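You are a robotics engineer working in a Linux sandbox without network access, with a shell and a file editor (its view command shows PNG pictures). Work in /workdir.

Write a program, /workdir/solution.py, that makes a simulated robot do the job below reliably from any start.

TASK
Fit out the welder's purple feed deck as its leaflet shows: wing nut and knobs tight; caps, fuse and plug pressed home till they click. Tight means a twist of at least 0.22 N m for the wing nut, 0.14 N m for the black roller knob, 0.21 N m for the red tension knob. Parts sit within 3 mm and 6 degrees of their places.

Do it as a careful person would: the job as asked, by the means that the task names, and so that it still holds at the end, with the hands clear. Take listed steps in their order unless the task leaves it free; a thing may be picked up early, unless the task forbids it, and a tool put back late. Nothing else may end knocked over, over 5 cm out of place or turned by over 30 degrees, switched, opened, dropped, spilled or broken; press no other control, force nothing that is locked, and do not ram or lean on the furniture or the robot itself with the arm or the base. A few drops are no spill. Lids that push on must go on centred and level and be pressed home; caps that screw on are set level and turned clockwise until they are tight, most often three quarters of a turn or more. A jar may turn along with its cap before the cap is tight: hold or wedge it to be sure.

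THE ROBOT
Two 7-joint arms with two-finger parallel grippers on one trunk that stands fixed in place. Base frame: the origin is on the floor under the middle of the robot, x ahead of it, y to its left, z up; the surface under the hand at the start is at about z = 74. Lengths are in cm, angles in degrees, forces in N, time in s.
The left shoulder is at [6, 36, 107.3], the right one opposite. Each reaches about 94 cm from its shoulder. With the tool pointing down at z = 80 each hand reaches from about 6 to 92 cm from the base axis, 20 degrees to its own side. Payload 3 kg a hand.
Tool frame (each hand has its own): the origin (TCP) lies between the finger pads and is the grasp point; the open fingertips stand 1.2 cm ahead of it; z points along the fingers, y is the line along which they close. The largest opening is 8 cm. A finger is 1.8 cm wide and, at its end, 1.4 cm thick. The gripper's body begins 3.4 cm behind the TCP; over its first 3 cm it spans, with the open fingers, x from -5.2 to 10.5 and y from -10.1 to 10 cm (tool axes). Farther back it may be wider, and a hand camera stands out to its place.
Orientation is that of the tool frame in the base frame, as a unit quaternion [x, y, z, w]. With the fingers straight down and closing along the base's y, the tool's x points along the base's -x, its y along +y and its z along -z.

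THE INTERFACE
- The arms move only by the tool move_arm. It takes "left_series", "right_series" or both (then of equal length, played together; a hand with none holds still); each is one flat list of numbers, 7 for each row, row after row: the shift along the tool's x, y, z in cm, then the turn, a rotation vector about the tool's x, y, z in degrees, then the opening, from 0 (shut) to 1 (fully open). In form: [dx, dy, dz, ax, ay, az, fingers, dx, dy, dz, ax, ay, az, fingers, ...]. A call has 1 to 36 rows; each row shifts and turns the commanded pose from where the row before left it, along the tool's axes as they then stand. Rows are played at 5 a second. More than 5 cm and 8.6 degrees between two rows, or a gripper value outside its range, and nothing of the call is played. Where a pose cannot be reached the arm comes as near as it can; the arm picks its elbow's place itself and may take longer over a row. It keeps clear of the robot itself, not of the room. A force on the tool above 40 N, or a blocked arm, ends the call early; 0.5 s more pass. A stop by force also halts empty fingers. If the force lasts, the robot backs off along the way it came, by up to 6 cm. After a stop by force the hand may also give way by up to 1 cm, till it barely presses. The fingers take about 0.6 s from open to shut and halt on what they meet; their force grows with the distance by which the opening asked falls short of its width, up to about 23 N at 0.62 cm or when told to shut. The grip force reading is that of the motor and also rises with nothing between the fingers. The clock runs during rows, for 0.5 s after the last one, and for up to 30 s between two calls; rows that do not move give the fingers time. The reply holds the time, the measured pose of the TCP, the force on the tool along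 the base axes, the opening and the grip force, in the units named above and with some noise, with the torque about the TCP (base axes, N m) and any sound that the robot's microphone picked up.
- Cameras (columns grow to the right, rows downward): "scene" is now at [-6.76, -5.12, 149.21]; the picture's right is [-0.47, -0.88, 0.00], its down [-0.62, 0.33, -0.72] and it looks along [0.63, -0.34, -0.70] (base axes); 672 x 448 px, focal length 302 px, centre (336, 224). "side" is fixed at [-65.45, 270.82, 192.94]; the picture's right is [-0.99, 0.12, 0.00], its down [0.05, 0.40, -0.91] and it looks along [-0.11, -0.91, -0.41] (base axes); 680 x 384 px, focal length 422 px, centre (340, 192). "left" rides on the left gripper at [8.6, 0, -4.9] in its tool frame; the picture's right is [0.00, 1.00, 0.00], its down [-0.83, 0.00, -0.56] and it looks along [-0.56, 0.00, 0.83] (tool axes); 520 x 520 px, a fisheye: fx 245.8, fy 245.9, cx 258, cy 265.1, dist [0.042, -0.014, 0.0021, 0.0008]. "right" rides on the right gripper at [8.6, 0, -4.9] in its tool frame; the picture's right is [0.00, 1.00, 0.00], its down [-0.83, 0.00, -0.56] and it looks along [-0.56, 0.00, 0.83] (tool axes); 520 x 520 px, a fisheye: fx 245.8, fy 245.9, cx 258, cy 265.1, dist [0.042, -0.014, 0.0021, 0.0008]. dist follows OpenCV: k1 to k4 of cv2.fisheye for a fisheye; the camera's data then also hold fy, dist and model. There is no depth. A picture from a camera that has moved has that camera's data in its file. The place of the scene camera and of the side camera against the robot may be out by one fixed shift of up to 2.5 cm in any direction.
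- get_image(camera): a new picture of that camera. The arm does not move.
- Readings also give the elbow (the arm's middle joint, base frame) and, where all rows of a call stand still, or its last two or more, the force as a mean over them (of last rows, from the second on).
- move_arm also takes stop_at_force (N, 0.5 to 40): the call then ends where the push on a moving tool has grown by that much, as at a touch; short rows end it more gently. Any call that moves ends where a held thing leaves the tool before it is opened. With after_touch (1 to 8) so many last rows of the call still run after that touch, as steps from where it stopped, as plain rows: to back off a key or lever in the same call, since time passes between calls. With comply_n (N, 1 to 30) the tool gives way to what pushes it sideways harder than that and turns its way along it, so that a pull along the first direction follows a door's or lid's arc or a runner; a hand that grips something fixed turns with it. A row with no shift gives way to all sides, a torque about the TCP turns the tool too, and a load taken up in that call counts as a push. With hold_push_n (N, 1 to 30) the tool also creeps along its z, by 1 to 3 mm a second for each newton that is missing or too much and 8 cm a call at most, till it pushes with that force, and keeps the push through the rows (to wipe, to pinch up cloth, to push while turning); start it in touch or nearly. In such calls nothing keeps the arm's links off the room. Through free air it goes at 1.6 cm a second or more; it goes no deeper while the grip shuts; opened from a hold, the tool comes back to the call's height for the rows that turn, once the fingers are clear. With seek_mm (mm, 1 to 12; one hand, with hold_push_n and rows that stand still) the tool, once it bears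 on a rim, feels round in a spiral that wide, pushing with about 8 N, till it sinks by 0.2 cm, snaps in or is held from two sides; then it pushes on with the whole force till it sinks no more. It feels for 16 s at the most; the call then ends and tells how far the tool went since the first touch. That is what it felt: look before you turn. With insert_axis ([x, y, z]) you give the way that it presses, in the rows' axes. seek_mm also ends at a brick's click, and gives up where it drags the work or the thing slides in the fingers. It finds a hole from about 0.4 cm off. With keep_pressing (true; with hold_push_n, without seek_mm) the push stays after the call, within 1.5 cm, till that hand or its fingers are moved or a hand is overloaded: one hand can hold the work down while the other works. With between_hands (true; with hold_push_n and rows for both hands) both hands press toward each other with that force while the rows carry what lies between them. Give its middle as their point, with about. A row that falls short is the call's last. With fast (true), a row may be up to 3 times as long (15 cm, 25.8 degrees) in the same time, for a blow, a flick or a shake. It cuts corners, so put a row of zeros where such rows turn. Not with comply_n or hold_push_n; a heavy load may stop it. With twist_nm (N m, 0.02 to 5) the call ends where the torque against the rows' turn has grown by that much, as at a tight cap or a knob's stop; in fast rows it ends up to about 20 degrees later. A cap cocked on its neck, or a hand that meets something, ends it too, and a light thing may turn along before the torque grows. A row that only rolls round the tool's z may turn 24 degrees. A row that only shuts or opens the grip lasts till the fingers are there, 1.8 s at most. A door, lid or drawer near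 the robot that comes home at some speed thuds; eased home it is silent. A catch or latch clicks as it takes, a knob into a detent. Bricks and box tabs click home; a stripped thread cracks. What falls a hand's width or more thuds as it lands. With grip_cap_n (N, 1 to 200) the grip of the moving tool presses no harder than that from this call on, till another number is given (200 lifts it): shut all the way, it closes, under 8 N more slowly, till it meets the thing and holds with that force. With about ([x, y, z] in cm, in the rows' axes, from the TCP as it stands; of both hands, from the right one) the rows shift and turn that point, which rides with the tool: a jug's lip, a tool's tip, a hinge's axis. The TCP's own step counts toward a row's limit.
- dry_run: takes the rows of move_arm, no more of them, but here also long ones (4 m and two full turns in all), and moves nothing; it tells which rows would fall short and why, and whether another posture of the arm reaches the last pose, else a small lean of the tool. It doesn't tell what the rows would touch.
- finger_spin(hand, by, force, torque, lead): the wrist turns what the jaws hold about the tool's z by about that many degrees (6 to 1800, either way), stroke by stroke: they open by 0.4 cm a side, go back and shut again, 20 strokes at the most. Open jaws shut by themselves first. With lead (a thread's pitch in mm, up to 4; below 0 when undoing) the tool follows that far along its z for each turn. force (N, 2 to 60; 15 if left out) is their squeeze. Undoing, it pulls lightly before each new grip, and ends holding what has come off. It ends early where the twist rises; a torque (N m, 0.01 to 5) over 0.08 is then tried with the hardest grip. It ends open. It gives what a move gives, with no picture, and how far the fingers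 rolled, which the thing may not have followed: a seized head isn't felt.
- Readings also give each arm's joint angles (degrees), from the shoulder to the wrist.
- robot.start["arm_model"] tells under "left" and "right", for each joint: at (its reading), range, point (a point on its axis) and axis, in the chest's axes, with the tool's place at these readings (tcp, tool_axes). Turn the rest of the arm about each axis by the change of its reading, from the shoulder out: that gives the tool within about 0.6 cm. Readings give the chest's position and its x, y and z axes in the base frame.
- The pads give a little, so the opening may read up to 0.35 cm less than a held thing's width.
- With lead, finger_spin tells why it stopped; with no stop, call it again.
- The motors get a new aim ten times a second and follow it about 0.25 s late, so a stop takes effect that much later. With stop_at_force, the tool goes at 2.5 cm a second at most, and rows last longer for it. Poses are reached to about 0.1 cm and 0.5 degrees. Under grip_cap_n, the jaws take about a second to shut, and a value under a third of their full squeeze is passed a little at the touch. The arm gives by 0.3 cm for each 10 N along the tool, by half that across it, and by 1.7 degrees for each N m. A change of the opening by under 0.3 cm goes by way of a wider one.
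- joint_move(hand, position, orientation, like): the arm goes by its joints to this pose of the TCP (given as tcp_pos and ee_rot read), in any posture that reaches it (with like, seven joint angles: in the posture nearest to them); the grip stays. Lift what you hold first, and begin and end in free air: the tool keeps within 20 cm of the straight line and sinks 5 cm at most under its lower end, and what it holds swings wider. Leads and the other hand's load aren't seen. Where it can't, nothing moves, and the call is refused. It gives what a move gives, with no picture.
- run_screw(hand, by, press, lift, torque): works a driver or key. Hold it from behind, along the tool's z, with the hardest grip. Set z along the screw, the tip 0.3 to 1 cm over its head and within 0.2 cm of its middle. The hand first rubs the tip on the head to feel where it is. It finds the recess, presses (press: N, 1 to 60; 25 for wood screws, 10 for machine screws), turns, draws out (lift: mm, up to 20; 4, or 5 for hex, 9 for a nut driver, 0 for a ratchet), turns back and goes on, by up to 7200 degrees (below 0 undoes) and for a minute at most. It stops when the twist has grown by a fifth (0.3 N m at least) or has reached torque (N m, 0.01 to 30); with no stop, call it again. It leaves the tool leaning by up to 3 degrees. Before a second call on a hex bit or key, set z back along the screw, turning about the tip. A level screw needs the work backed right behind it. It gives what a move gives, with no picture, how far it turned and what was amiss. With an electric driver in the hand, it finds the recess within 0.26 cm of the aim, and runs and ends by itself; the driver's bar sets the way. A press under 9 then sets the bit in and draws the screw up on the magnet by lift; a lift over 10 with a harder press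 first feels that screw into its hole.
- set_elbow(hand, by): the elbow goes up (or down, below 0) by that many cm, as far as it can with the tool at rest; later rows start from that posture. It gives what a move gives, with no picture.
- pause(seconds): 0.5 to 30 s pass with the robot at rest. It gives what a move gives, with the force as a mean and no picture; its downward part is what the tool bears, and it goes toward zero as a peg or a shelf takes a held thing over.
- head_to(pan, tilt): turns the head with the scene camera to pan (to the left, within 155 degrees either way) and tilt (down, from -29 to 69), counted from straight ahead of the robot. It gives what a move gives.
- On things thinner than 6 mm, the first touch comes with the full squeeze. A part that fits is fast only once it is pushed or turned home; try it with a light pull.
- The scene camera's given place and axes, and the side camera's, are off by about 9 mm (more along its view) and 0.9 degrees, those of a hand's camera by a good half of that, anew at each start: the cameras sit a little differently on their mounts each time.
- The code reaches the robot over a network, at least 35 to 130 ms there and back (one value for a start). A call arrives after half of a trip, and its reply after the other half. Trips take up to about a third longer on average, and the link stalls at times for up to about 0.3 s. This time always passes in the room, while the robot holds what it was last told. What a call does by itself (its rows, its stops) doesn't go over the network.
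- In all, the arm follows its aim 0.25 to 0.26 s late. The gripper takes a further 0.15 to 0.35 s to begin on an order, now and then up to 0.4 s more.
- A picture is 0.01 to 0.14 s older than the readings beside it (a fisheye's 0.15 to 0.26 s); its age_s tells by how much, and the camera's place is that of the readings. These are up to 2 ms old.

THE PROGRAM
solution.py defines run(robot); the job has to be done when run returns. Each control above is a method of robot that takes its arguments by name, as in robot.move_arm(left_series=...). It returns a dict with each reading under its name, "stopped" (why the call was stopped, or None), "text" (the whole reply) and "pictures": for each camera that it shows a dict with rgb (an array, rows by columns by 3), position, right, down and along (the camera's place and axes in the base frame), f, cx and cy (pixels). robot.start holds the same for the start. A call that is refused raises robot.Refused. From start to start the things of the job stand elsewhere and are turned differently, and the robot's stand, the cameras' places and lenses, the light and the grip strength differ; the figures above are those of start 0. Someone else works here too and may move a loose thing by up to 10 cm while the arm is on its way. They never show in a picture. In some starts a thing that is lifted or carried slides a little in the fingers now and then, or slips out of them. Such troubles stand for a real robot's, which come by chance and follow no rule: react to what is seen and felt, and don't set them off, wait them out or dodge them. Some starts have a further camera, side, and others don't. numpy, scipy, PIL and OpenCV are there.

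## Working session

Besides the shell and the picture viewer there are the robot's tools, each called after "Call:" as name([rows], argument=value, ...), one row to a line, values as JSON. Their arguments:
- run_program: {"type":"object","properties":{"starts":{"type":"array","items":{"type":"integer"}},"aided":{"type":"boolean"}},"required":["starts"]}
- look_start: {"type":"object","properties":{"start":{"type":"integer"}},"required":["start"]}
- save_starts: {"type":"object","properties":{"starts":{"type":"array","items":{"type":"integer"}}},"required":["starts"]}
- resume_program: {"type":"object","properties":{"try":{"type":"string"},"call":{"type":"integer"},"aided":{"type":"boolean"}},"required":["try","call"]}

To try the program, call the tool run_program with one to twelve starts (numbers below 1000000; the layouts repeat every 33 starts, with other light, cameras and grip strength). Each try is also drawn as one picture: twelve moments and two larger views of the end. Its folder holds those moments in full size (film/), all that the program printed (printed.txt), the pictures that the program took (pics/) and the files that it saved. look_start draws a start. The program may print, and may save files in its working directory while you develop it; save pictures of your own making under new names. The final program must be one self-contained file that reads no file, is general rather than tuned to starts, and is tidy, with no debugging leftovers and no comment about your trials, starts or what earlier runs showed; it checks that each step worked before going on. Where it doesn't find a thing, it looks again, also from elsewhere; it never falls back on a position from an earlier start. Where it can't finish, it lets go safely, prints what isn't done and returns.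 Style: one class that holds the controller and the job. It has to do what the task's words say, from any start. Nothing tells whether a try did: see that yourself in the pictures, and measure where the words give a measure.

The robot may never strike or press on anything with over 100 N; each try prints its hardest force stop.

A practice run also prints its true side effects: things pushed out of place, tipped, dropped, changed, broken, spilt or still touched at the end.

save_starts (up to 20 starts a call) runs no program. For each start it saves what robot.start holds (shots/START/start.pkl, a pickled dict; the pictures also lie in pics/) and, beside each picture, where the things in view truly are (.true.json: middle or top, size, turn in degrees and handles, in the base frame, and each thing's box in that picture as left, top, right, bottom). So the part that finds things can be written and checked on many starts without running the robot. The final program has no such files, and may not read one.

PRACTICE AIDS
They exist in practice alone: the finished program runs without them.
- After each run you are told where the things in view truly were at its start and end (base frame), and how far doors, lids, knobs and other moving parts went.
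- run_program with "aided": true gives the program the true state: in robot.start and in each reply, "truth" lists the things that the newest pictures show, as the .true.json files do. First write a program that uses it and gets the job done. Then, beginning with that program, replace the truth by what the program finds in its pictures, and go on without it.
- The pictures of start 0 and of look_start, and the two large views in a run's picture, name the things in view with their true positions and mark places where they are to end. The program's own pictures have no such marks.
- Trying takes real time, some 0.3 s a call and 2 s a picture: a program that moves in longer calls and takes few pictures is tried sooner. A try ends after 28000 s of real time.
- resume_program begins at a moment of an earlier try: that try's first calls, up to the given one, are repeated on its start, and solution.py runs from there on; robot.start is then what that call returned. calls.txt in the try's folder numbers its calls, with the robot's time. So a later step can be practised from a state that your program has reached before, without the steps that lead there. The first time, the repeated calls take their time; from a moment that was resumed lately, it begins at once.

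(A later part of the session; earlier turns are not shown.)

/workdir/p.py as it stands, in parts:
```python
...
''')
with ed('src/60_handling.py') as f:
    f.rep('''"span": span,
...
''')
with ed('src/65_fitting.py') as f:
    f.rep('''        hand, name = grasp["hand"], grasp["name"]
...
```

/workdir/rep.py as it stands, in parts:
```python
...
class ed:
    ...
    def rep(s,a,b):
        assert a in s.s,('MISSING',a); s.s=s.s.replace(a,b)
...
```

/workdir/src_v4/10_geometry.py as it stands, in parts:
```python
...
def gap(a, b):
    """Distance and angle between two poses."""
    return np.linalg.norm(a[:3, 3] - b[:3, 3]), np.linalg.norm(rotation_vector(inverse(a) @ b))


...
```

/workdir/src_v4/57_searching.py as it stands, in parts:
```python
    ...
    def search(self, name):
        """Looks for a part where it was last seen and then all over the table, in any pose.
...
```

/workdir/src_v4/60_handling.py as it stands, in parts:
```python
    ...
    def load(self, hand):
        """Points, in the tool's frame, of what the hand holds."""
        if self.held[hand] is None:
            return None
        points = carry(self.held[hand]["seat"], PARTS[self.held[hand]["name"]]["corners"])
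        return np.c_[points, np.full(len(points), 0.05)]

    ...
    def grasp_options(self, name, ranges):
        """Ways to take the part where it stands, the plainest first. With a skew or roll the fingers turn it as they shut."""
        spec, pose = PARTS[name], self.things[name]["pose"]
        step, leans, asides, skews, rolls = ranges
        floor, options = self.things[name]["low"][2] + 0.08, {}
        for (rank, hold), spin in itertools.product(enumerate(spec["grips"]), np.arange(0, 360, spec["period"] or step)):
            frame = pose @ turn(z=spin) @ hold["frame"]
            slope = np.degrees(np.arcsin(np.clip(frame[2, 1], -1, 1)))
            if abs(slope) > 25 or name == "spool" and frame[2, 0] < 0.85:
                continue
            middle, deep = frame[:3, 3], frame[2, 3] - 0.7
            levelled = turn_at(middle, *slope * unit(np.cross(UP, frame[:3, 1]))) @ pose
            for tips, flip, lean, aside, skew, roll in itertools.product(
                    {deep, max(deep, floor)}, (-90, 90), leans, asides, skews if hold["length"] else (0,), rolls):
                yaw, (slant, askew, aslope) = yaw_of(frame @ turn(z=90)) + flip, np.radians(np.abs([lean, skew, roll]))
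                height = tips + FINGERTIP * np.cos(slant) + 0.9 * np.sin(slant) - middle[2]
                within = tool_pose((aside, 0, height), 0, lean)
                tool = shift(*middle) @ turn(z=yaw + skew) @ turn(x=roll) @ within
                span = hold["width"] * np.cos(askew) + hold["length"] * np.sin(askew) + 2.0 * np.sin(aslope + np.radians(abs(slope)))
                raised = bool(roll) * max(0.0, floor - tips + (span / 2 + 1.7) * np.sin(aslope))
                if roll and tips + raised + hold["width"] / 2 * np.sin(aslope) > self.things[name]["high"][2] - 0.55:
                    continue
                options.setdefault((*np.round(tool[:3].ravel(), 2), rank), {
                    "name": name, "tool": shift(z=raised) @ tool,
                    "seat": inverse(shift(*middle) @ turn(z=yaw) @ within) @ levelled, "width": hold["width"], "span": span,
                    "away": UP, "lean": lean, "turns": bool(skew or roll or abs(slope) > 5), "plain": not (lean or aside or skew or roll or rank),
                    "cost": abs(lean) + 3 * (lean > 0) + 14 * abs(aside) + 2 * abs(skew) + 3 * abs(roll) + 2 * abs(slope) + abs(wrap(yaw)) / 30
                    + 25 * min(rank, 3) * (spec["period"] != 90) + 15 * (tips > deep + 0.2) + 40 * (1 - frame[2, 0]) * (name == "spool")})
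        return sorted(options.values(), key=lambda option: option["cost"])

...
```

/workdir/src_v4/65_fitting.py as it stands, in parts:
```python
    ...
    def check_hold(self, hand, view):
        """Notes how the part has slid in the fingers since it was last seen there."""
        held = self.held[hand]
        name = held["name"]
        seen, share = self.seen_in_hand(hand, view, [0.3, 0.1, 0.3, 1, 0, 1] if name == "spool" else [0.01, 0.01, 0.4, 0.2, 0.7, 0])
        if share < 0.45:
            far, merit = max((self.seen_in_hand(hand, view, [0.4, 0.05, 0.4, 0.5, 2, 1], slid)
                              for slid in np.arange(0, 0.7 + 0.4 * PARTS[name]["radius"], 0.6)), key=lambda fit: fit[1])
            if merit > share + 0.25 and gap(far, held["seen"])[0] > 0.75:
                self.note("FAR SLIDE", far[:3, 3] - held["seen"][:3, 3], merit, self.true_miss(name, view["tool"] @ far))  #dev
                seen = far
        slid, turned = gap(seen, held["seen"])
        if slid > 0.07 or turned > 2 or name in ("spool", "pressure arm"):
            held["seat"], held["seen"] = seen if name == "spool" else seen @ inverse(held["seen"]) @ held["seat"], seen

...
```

```bash
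cd /workdir; cat off.py; cat fake.py | head -40; grep -l "FAR\|seen_in_hand" t*.py; grep -h "^.* hold " data/0*/log.txt | sed 's/array//g; s/[][(),]/ /g' | python3 -c "
import sys,re
n=0
for l in sys.stdin:
    m=re.search(r'hold (.*?) moved(.*)share (\S+) true-held(.*)',l)
    if not m: continue
    t=m.group(4).split()
    if len(t)<3: continue
    mv=[float(v) for v in m.group(2).split()]; t=[float(v) for v in t[:3]]; n+=1
    if abs(t[2])>0.3 or abs(t[0])>0.3 or abs(t[1])>0.3: print(m.group(1),'share',m.group(3),'moved',mv[:3],'true',t)
print(n)
" | tail -70
```

```text
import sys,pickle,time,numpy as np
sys.path.insert(0,'/workdir')
import solution as S
from solution import *
np.set_printoptions(precision=2,suppress=True,linewidth=200)
def load(path):
    j=S.FeedDeckFitter.__new__(S.FeedDeckFitter)
    n,keep,j.state,truth=pickle.load(open(path,'rb')); j.__dict__.update(keep); j.note=lambda *a,**k:None; j.truth=truth
    for t in j.things.values():
        for p in t["solids"]: p["middle"] = p["corners"].mean(0); p["size"] = np.linalg.norm(p["corners"] - p["middle"], axis=1).max() + .2
    return j
import glob
def prep(run,upto):
    j=load(glob.glob(f'/workdir/runs/{run}/ck_surveyed.pkl')[0])
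    for h in HANDS:
        q=next(j.postures(h,tool_pose(PARKING[h][0]))); j.resting[h]=np.vstack([arm_points(j.chain[h],q),placed(tool_pose(PARKING[h][0]),HAND_BALLS)])
    j.add_thing('jig',[solid(rectangle(14,60,-3.5,67.5),0,6,drawn=''),solid(rectangle(20,60,12,66.3),0,2.2,drawn='')],j.on_deck())
    w=j.things['wall']; j.add_thing('wall',w['solids'],w['pose']@shift(.1))
    for n,spec in PARTS.items():
        if n==upto: break
        j.add_thing(n,spec['solids'],j.on_deck()@spec['seat'])
    return j
def why(j,name,k=4):
    R=[]
    for g in j.grasp_options(name,GRASP_RANGES[1])+j.grasp_options(name,GRASP_RANGES[2]):
        tool=g['tool']; op=g['span']+.6
        way=[shift(z=h)@tool for h in (0,1,2.5,HOVER)]
        s=min(j.hand_slack(shift(z=.15)@p,op,(name,)) for p in way)
        R.append((s,g,way,op))
    R.sort(key=lambda r:-r[0]); c=0; nr=0
    print(name,(j.things[name]['pose'][:2,3]-j.on_deck()[:2,3]),round(yaw_of(j.things[name]['pose'])),'deck',j.on_deck()[:2,3],len(R),'free',sum(r[0]>=.15 for r in R))
    for s,g,way,op in R:
        reach=[h for h in HANDS if j.in_reach(h,g['tool']) and j.in_reach(h,way[3])]
        if not reach:
            nr+=1
            if nr>2: continue
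        per={t:min(j.hand_slack(shift(z=.15)@p,op,[o for o in j.things if o!=t]) for p in way) for t in j.things}
        print('  %.2f'%s,'lean',g['lean'],'yaw',round(split_turn(g['tool'])[1]),'turns',g['turns'],reach,{t:round(v,2) for t,v in per.items() if v<.3}); c+=bool(reach)
        if c>=k: break
"""kinematic stand-in for the robot, for trying the planner offline"""
from off import *
class Refused(Exception): pass
class Fake:
    Refused=Refused; count=0
    def __init__(s,j): s.j=j; s.st=dict(j.state); s.rows=0; s.jm=0; s.short=0
    def put(s,h,q,pose):
        s.st=dict(s.st); s.st[h+'_joint angles']=q; s.st[h+'_tcp_pos']=pose[:3,3]-s.j.offset[h]; s.st[h+'_ee_rot']=Rotation.from_matrix(pose[:3,:3]).as_quat(); s.st['stopped']=None; s.st['text']=''
        return s.st
    def move_arm(s,**a):
        h='left' if 'left_series' in a else 'right'; R=np.reshape(a[h+'_series'],(-1,7)); p=s.j.aim[h]; q=s.j.joints(h)
        for r in R:
            p=p@nudge(r[:6]); n=solve_joints(s.j.chain[h],q,p); s.rows+=1
            if n is None: s.short+=1
            else: q=n
        s.put(h,q,p); s.st[h+'_width']=R[-1,6]*8; return s.st
    def joint_move(s,hand,position,orientation,like):
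        p=shift(*position+s.j.offset[hand]); p[:3,:3]=Rotation.from_quat(orientation).as_matrix(); s.jm+=1+100*(gap(p,s.j.aim[hand])[0]>2); return s.put(hand,np.array(like),p)
def faked(path):
    j=load(path); j.robot=Fake(j); j.bumps=0; j.tell=lambda *a:None; j.checkpoint=lambda *a:None
    j.look=lambda h:dict(camera=j.pose(h)@shift(*CAMERA),hand=h)
    return j
t58.py
plug share 0.66 moved [0.0, 0.02, 0.47] true [0.01, -0.02, -0.4]
plug share 0.43 moved [0.19, 0.0, 0.13] true [0.75, 0.04, -0.09]
plug share 0.20 moved [0.68, 0.0, -0.41] true [0.12, 0.06, 0.31]
fuse share 0.06 moved [-0.05, -0.01, 0.02] true [0.36, -0.86, 0.25]
fuse share 0.29 moved [-0.07, 0.0, -0.2] true [0.94, -0.01, 0.26]
outlet guide share 0.70 moved [-0.05, -0.0, 0.04] true [-0.14, -0.05, 0.46]
outlet guide share 0.32 moved [-0.01, -0.0, 0.06] true [-0.01, 0.07, -0.54]
plug share 0.30 moved [0.35, 0.01, 0.2] true [0.78, -0.38, 0.01]
plug share 0.31 moved [-0.11, 0.0, 0.2] true [-0.96, 0.02, 0.09]
wing nut share 0.31 moved [-0.0, 0.0, 0.25] true [-0.08, 0.07, -0.31]
spool share 0.28 moved [-0.11, -0.01, 0.08] true [-0.07, -2.01, -0.1]
inlet guide share 0.14 moved [-0.01, 0.0, 0.04] true [-0.04, 0.33, -0.14]
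inlet guide share 0.45 moved [-0.02, 0.02, -0.05] true [0.45, 0.59, 0.01]
inlet guide share 0.36 moved [-0.01, 0.01, 0.0] true [0.43, -0.51, 0.04]
fuse share 0.73 moved [-0.0, -0.01, -0.14] true [-0.42, -0.09, 0.26]
inlet guide share 0.21 moved [0.0, -0.0, 0.05] true [-0.02, 0.04, -0.98]
inlet guide share 0.62 moved [-0.18, 0.03, 0.31] true [0.04, -0.06, -0.33]
green cap share 0.62 moved [0.0, 0.0, -0.01] true [0.15, -0.08, -0.31]
plug share 0.15 moved [-0.0, -0.01, -0.12] true [-0.04, -0.05, -0.58]
plug share 0.25 moved [-0.0, -0.02, -0.15] true [0.06, -0.08, -0.65]
plug share 0.51 moved [-0.0, 0.01, -0.09] true [-0.03, -0.01, -0.65]
1822
```

```bash
cd /workdir; cat t58.py; cat s58.py | head -30; cat lib.py | head -40
```

```text
# in-hand fits: constrained against free, with truth
from lib import *
BACK={v:k for k,v in NAMES.items()}
def seen_in_hand(held,view,spread,start):
    axes=view['tool']
    if abs(axes[2,1])<.7: axes=shift(*axes[:3,3])@turn(z=np.degrees(np.arctan2(-axes[0,1],axes[1,1])))
    pose,share=fit_edges(PARTS[held['name']]['solids'],view['tool']@start,[view],spread,(10,6,4,3,2,1.5),axes=axes)
    return inverse(view['tool'])@pose,share
R=[]; k,m=map(int,sys.argv[1:3])
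for run in sorted(os.listdir('data'))[k::m]:
    if not run.startswith('0'): continue
    V,L=run_log(run); prev=None
    for v in V:
        h=v['held']
        if not h: prev=None; continue
        second=prev is not None and prev['held']['name']==h['name']; prev=v
        if not second or 'seen' not in h: continue
        name=h['name']; spec=PARTS[name]; t=v['truth'][BACK[name]]
        def miss(seen):
            p=v['tool']@seen; return np.array(t['centre'])-carry(p,spec['middle']), (wrap(t['yaw']-yaw_of(p),spec['period']) if spec['period'] else 0), tilt_of(p), t['tilt']
        usual=[.3,.1,.3,1,0,1] if name=='spool' else [.01,.01,.4,.2,.7,0]
        wide=[.4,.1,.4,1,0,1] if name=='spool' else [.3,.03,.4,.5,6,6*bool(spec['period'])]
        t0=time.time()
        a=seen_in_hand(h,v,usual,h['seen']); bs=[seen_in_hand(h,v,wide,shift(z=s)@h['seen']) for s in np.arange(0,.7+.4*spec['radius'],.6)]
        b=max(bs,key=lambda b:b[1])
        R.append(dict(run=run,time=v['time'],name=name,prior=miss(h['seen']),a=(miss(a[0]),a[1]),b=(miss(b[0]),b[1]),bs=[(miss(x[0]),x[1]) for x in bs],dt=time.time()-t0))
pickle.dump(R,open(f'v/t58_{k}.pkl','wb'))
import pickle,numpy as np
np.set_printoptions(precision=2,suppress=True,linewidth=200)
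R=sum((pickle.load(open(f'v/t58_{k}.pkl','rb')) for k in (0,1)),[]); print(len(R),np.mean([r['dt'] for r in R]))
n=np.linalg.norm
for r in R:
    if r['b'][1]>max(.42,r['a'][1]+.1) or n(r['a'][0][0])>.3:
        print(r['run'],r['time'],r['name'],'prior %.2f %.0f'%(n(r['prior'][0]),r['prior'][1]),'| a %.2f sh %.2f'%(n(r['a'][0][0]),r['a'][1]),'| b %.2f yaw %.0f sh %.2f tilt %.0f/%.0f'%(n(r['b'][0][0]),r['b'][0][1],r['b'][1],*r['b'][0][2:]))
for name in ('drive roller','pressure arm'):
    print(name,' '.join('%.0f>%.0f(%.2f)'%(r['prior'][1],r['bs'][0][0][1],r['bs'][0][1]) for r in R if r['name']==name))
"""offline: all module-level code of the solution plus helpers"""
import json,glob,pickle,time,sys,os
for f in sorted(glob.glob('/workdir/src/[1-4]*.py')):
    if '49_' not in f: exec(compile(open(f).read(),f,'exec'))
np.set_printoptions(precision=3,suppress=True,linewidth=200)
CAM=np.eye(4); CAM[:3,3]=8.6,0,-4.9
def loadv(path,x=np.zeros(6),opening=8.,tool=None):
    global CAM
    c=json.load(open(path.replace('.png','.json'))); c['rgb']=cv2.imread(path)[:,:,::-1].copy()
    v=make_view(c,np.eye(4),opening,x)
    v=make_view(c,v['nominal']@inverse(CAM) if tool is None else tool,opening,x); v['path']=path
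    return v
def start_of(s): return pickle.load(open(f'/workdir/shots/{s}/start.pkl','rb'))
def _cam():
    st=start_of(1); p=shift(*st['right_tcp_pos']); p[:3,:3]=Rotation.from_quat(st['right_ee_rot']).as_matrix()
    return inverse(p)@make_view(st['pictures']['right'],p,8,np.zeros(6))['nominal']
CAM=_cam()
def truth_of(s): return {t['name']:t for t in json.load(open(f'/workdir/shots/{s%33}/pics/000_scene.true.json'))['things']}
def overlay(v,items,centre,half,S,col=(0,255,255),rot=True,covers=(),r=12):
    c=project(v['lens'],v['camera'],np.array(centre,float)); n=int(2*half*S)
    M=np.array([[S,0,n/2-S*c[0]],[0,S,n/2-S*c[1]]]); 
    if rot: M=np.array([[-S,0,n/2+S*c[0]],[0,-S,n/2+S*c[1]]])
    im=cv2.warpAffine(v['rgb'],M,(n,n),flags=cv2.INTER_CUBIC)
    for sol,pose in items:
        e=visible_edges(sol,pose,v['camera'][:3,3]); P=carry(pose,e[:,:3])
        if len(P)==0: continue
        P=P[in_sight(v,P,covers)]
        uv=project(v['lens'],v['camera'],P)@M[:,:2].T+M[:,2]
        for p in uv: cv2.circle(im,(int(p[0]*16),int(p[1]*16)),r,col,-1,cv2.LINE_AA,4)
    return im
def save(p,im): 
    im=np.clip(im,0,255).astype(np.uint8); cv2.imwrite(p,im[:,:,::-1] if im.ndim==3 else im)
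def tile(ims,cols):
    ims=list(ims)
    while len(ims)%cols: ims.append(ims[0]*0)
    return np.vstack([np.hstack(ims[i:i+cols]) for i in range(0,len(ims),cols)])
def label(im,t):
    im=np.ascontiguousarray(im); cv2.putText(im,str(t),(4,14),0,.45,(255,255,0),1,cv2.LINE_AA); return im
def run_log(run):
    """views of a dev run, with the final calibration"""
```

```bash
cd /workdir; sed -e "s/; bs=\[seen_in_hand(h,v,wide/\n        if a[1]>=.45: continue\n        wide=[.4,.05,.4,.5,2,1]; bs=[seen_in_hand(h,v,wide/" -e "s/dt=time.time()-t0/dt=gap(b[0],h['seen'])[0]/" t58.py > t71.py; (timeout 560 python3 t71.py 0 2 & timeout 560 python3 t71.py 1 2; wait); python3 - <<'EOF'
import pickle,numpy as np
R=sum((pickle.load(open(f'v/t58_{k}.pkl','rb')) for k in (0,1)),[]); print(len(R))
n=np.linalg.norm
for r in R:
    if r['b'][1]>r['a'][1]+.15 or n(r['a'][0][0])>.3:
        print(r['run'],r['name'],'prior %.2f'%(n(r['prior'][0])),'| a %.2f sh %.2f'%(n(r['a'][0][0]),r['a'][1]),'| b %.2f sh %.2f gap %.2f'%(n(r['b'][0][0]),r['b'][1],r['dt']))
EOF
```

```text
99
027_start16 inlet guide prior 0.09 | a 0.10 sh 0.31 | b 0.20 sh 0.71 gap 0.30
027_start19 wing nut prior 0.17 | a 0.19 sh 0.23 | b 0.22 sh 0.59 gap 0.18
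029_start20 plug prior 0.09 | a 0.24 sh 0.40 | b 0.32 sh 0.83 gap 0.25
029_start22 outlet guide prior 0.09 | a 0.13 sh 0.32 | b 0.13 sh 0.74 gap 0.12
031_start0 drive roller prior 0.05 | a 0.06 sh 0.43 | b 0.22 sh 0.74 gap 0.20
031_start0 fuse prior 0.11 | a 0.13 sh 0.36 | b 0.13 sh 0.53 gap 0.09
031_start26 black knob prior 0.05 | a 0.06 sh 0.42 | b 0.25 sh 0.64 gap 0.28
031_start26 outlet guide prior 0.11 | a 0.15 sh 0.36 | b 0.24 sh 0.76 gap 0.18
032_start10 brake washer prior 0.06 | a 0.09 sh 0.45 | b 0.16 sh 0.71 gap 0.13
032_start10 inlet guide prior 0.27 | a 0.27 sh 0.29 | b 0.16 sh 0.58 gap 0.34
032_start10 red knob prior 0.10 | a 0.12 sh 0.41 | b 0.12 sh 0.71 gap 0.18
032_start10 fuse prior 0.20 | a 0.15 sh 0.41 | b 0.18 sh 0.57 gap 0.18
032_start10 plug prior 0.96 | a 1.01 sh 0.31 | b 0.27 sh 0.88 gap 0.94
032_start12 wing nut prior 0.09 | a 0.07 sh 0.33 | b 0.03 sh 0.77 gap 0.08
032_start12 fuse prior 0.07 | a 0.12 sh 0.29 | b 0.12 sh 0.66 gap 0.14
032_start3 spool prior 0.19 | a 0.19 sh 0.43 | b 0.22 sh 0.58 gap 0.36
032_start3 inlet guide prior 0.10 | a 0.08 sh 0.29 | b 0.10 sh 0.89 gap 0.16
032_start3 outlet guide prior 0.08 | a 0.08 sh 0.25 | b 0.07 sh 0.77 gap 0.12
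032_start3 yellow cap prior 0.09 | a 0.17 sh 0.40 | b 0.98 sh 0.57 gap 0.92
032_start6 wing nut prior 0.33 | a 0.13 sh 0.31 | b 0.31 sh 0.47 gap 0.44
032_start6 inlet guide prior 0.10 | a 0.09 sh 0.37 | b 0.13 sh 0.88 gap 0.27
032_start8 spool prior 1.95 | a 1.89 sh 0.28 | b 0.08 sh 0.65 gap 1.98
032_start8 wing nut prior 0.07 | a 0.05 sh 0.31 | b 0.09 sh 0.73 gap 0.10
032_start8 outlet guide prior 0.10 | a 0.10 sh 0.28 | b 0.09 sh 0.84 gap 0.23
034_start0 outlet guide prior 0.07 | a 0.05 sh 0.36 | b 0.18 sh 0.85 gap 0.25
034_start0 plug prior 0.05 | a 0.13 sh 0.42 | b 0.16 sh 0.84 gap 0.13
034_start13 wing nut prior 0.11 | a 0.12 sh 0.21 | b 0.13 sh 0.68 gap 0.14
034_start13 plug prior 0.05 | a 0.03 sh 0.42 | b 0.12 sh 0.75 gap 0.16
034_start15 inlet guide prior 0.01 | a 0.04 sh 0.41 | b 0.19 sh 0.85 gap 0.22
034_start26 inlet guide prior 0.09 | a 0.13 sh 0.30 | b 0.12 sh 0.60 gap 0.17
034_start26 green cap prior 0.06 | a 0.15 sh 0.44 | b 0.47 sh 0.67 gap 0.42
040_start112 brake washer prior 0.15 | a 0.11 sh 0.43 | b 0.11 sh 0.78 gap 0.25
040_start116 wing nut prior 0.13 | a 0.12 sh 0.42 | b 0.07 sh 0.68 gap 0.13
040_start116 inlet guide prior 0.17 | a 0.16 sh 0.42 | b 0.14 sh 0.81 gap 0.35
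040_start116 fuse prior 0.11 | a 0.12 sh 0.30 | b 0.08 sh 0.79 gap 0.09
040_start116 plug prior 0.03 | a 0.04 sh 0.24 | b 0.09 sh 0.67 gap 0.13
040_start118 inlet guide prior 0.08 | a 0.05 sh 0.28 | b 0.20 sh 0.81 gap 0.30
040_start120 inlet guide prior 0.99 | a 0.93 sh 0.21 | b 0.17 sh 0.60 gap 0.89
040_start120 fuse prior 0.10 | a 0.10 sh 0.37 | b 0.19 sh 0.74 gap 0.13
027_start15 inlet guide prior 0.07 | a 0.09 sh 0.40 | b 0.31 sh 0.67 gap 0.30
027_start15 outlet guide prior 0.09 | a 0.09 sh 0.32 | b 0.23 sh 0.74 gap 0.29
027_start15 outlet guide prior 0.11 | a 0.09 sh 0.21 | b 0.14 sh 0.89 gap 0.23
027_start15 outlet guide prior 0.05 | a 0.14 sh 0.37 | b 0.11 sh 0.83 gap 0.20
027_start17 wing nut prior 0.10 | a 0.11 sh 0.39 | b 0.14 sh 0.67 gap 0.12
027_start17 inlet guide prior 0.09 | a 0.14 sh 0.40 | b 0.24 sh 0.83 gap 0.19
027_start5 spool washer prior 0.09 | a 0.09 sh 0.42 | b 0.11 sh 0.58 gap 0.05
027_start5 black knob prior 0.07 | a 0.07 sh 0.43 | b 0.24 sh 0.68 gap 0.22
029_start21 black knob prior 0.04 | a 0.05 sh 0.44 | b 0.17 sh 0.66 gap 0.19
029_start21 fuse prior 0.08 | a 0.09 sh 0.43 | b 0.12 sh 0.79 gap 0.12
029_start21 plug prior 0.03 | a 0.03 sh 0.45 | b 0.08 sh 0.72 gap 0.12
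029_start23 outlet guide prior 0.12 | a 0.13 sh 0.31 | b 0.04 sh 0.78 gap 0.17
029_start25 wing nut prior 0.05 | a 0.07 sh 0.27 | b 0.26 sh 0.68 gap 0.27
029_start25 green cap prior 0.09 | a 0.10 sh 0.39 | b 0.38 sh 0.65 gap 0.46
031_start30 brake washer prior 0.09 | a 0.09 sh 0.31 | b 0.23 sh 0.61 gap 0.25
031_start30 inlet guide prior 0.09 | a 0.88 sh 0.33 | b 0.19 sh 0.92 gap 0.30
031_start30 inlet guide prior 0.07 | a 0.18 sh 0.43 | b 0.20 sh 0.72 gap 0.22
031_start32 wing nut prior 0.07 | a 0.08 sh 0.43 | b 0.11 sh 0.73 gap 0.09
031_start32 outlet guide prior 0.52 | a 0.45 sh 0.32 | b 0.43 sh 0.57 gap 0.11
032_start11 inlet guide prior 0.10 | a 0.10 sh 0.31 | b 0.16 sh 0.65 gap 0.22
032_start11 outlet guide prior 0.06 | a 0.20 sh 0.30 | b 0.20 sh 0.74 gap 0.21
032_start11 fuse prior 0.13 | a 0.21 sh 0.43 | b 0.25 sh 0.61 gap 0.18
032_start11 plug prior 0.12 | a 0.09 sh 0.43 | b 0.13 sh 0.62 gap 0.10
032_start2 inlet guide prior 0.07 | a 0.07 sh 0.33 | b 0.22 sh 0.88 gap 0.23
032_start2 outlet guide prior 0.13 | a 0.15 sh 0.21 | b 0.09 sh 0.78 gap 0.26
032_start2 outlet guide prior 0.18 | a 0.10 sh 0.32 | b 0.16 sh 0.85 gap 0.39
032_start4 inlet guide prior 0.12 | a 0.17 sh 0.15 | b 0.20 sh 0.81 gap 0.25
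032_start4 outlet guide prior 0.06 | a 0.05 sh 0.39 | b 0.22 sh 0.73 gap 0.25
032_start4 green cap prior 0.15 | a 0.16 sh 0.35 | b 0.44 sh 0.66 gap 0.56
032_start7 wing nut prior 0.16 | a 0.17 sh 0.24 | b 0.60 sh 0.50 gap 0.52
032_start7 inlet guide prior 0.10 | a 0.08 sh 0.36 | b 0.17 sh 0.83 gap 0.28
032_start7 outlet guide prior 0.04 | a 0.06 sh 0.22 | b 0.18 sh 0.87 gap 0.26
032_start9 yellow cap prior 0.09 | a 0.08 sh 0.44 | b 0.46 sh 0.68 gap 0.44
034_start1 outlet guide prior 0.09 | a 0.09 sh 0.34 | b 0.18 sh 0.88 gap 0.26
034_start14 wing nut prior 0.20 | a 0.30 sh 0.22 | b 0.28 sh 0.48 gap 0.34
034_start18 inlet guide prior 0.36 | a 0.35 sh 0.14 | b 0.33 sh 0.18 gap 0.05
034_start18 inlet guide prior 0.22 | a 0.07 sh 0.39 | b 0.25 sh 0.77 gap 0.09
034_start18 inlet guide prior 0.06 | a 0.18 sh 0.24 | b 0.14 sh 0.78 gap 0.22
034_start18 pressure arm prior 0.08 | a 0.06 sh 0.40 | b 0.11 sh 0.81 gap 0.28
034_start5 outlet guide prior 0.11 | a 0.10 sh 0.19 | b 0.05 sh 0.78 gap 0.13
034_start5 fuse prior 0.05 | a 0.07 sh 0.27 | b 0.17 sh 0.74 gap 0.17
040_start113 wing nut prior 0.10 | a 0.41 sh 0.23 | b 0.24 sh 0.36 gap 0.20
040_start113 inlet guide prior 0.07 | a 0.07 sh 0.35 | b 0.12 sh 0.90 gap 0.20
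040_start113 inlet guide prior 0.05 | a 0.06 sh 0.24 | b 0.18 sh 0.90 gap 0.22
040_start113 fuse prior 0.19 | a 0.19 sh 0.35 | b 0.10 sh 0.80 gap 0.11
040_start113 plug prior 0.02 | a 0.03 sh 0.23 | b 0.13 sh 0.70 gap 0.11
040_start115 wing nut prior 0.17 | a 0.17 sh 0.22 | b 0.42 sh 0.67 gap 0.30
040_start115 inlet guide prior 0.11 | a 0.10 sh 0.35 | b 0.23 sh 0.91 gap 0.30
040_start115 yellow cap prior 0.04 | a 0.14 sh 0.37 | b 0.56 sh 0.71 gap 0.57
040_start117 inlet guide prior 0.68 | a 0.67 sh 0.36 | b 0.14 sh 0.80 gap 0.71
040_start117 fuse prior 0.11 | a 0.15 sh 0.32 | b 0.18 sh 0.86 gap 0.11
040_start121 black knob prior 0.08 | a 0.07 sh 0.41 | b 0.14 sh 0.66 gap 0.16
040_start123 outlet guide prior 0.04 | a 0.08 sh 0.41 | b 0.18 sh 0.79 gap 0.17
040_start123 fuse prior 0.16 | a 0.20 sh 0.37 | b 0.18 sh 0.82 gap 0.12
```

```bash
cd /workdir; cat > e.py <<'EOF'
from rep import *
with ed('src/60_handling.py') as f:
    f.rep('''> self.things[name]["high"][2] - 0.55:''','''> brim:''')
    f.rep('''            middle, deep = frame[:3, 3], frame[2, 3] - 0.7
''','''            middle, deep, brim = frame[:3, 3], frame[2, 3] - 0.7, min(frame[2, 3] + 0.1, self.things[name]["high"][2] - 0.55)
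''')
with ed('src/65_fitting.py') as f:
    f.rep('gap(far, held["seen"])[0] > 0.75','gap(far, held["seen"])[0] > 0.62')
EOF
python3 e.py && ./build.sh exp/quiet.py exp/dev.py exp/r6.py && echo ok
```

```text
ok
```

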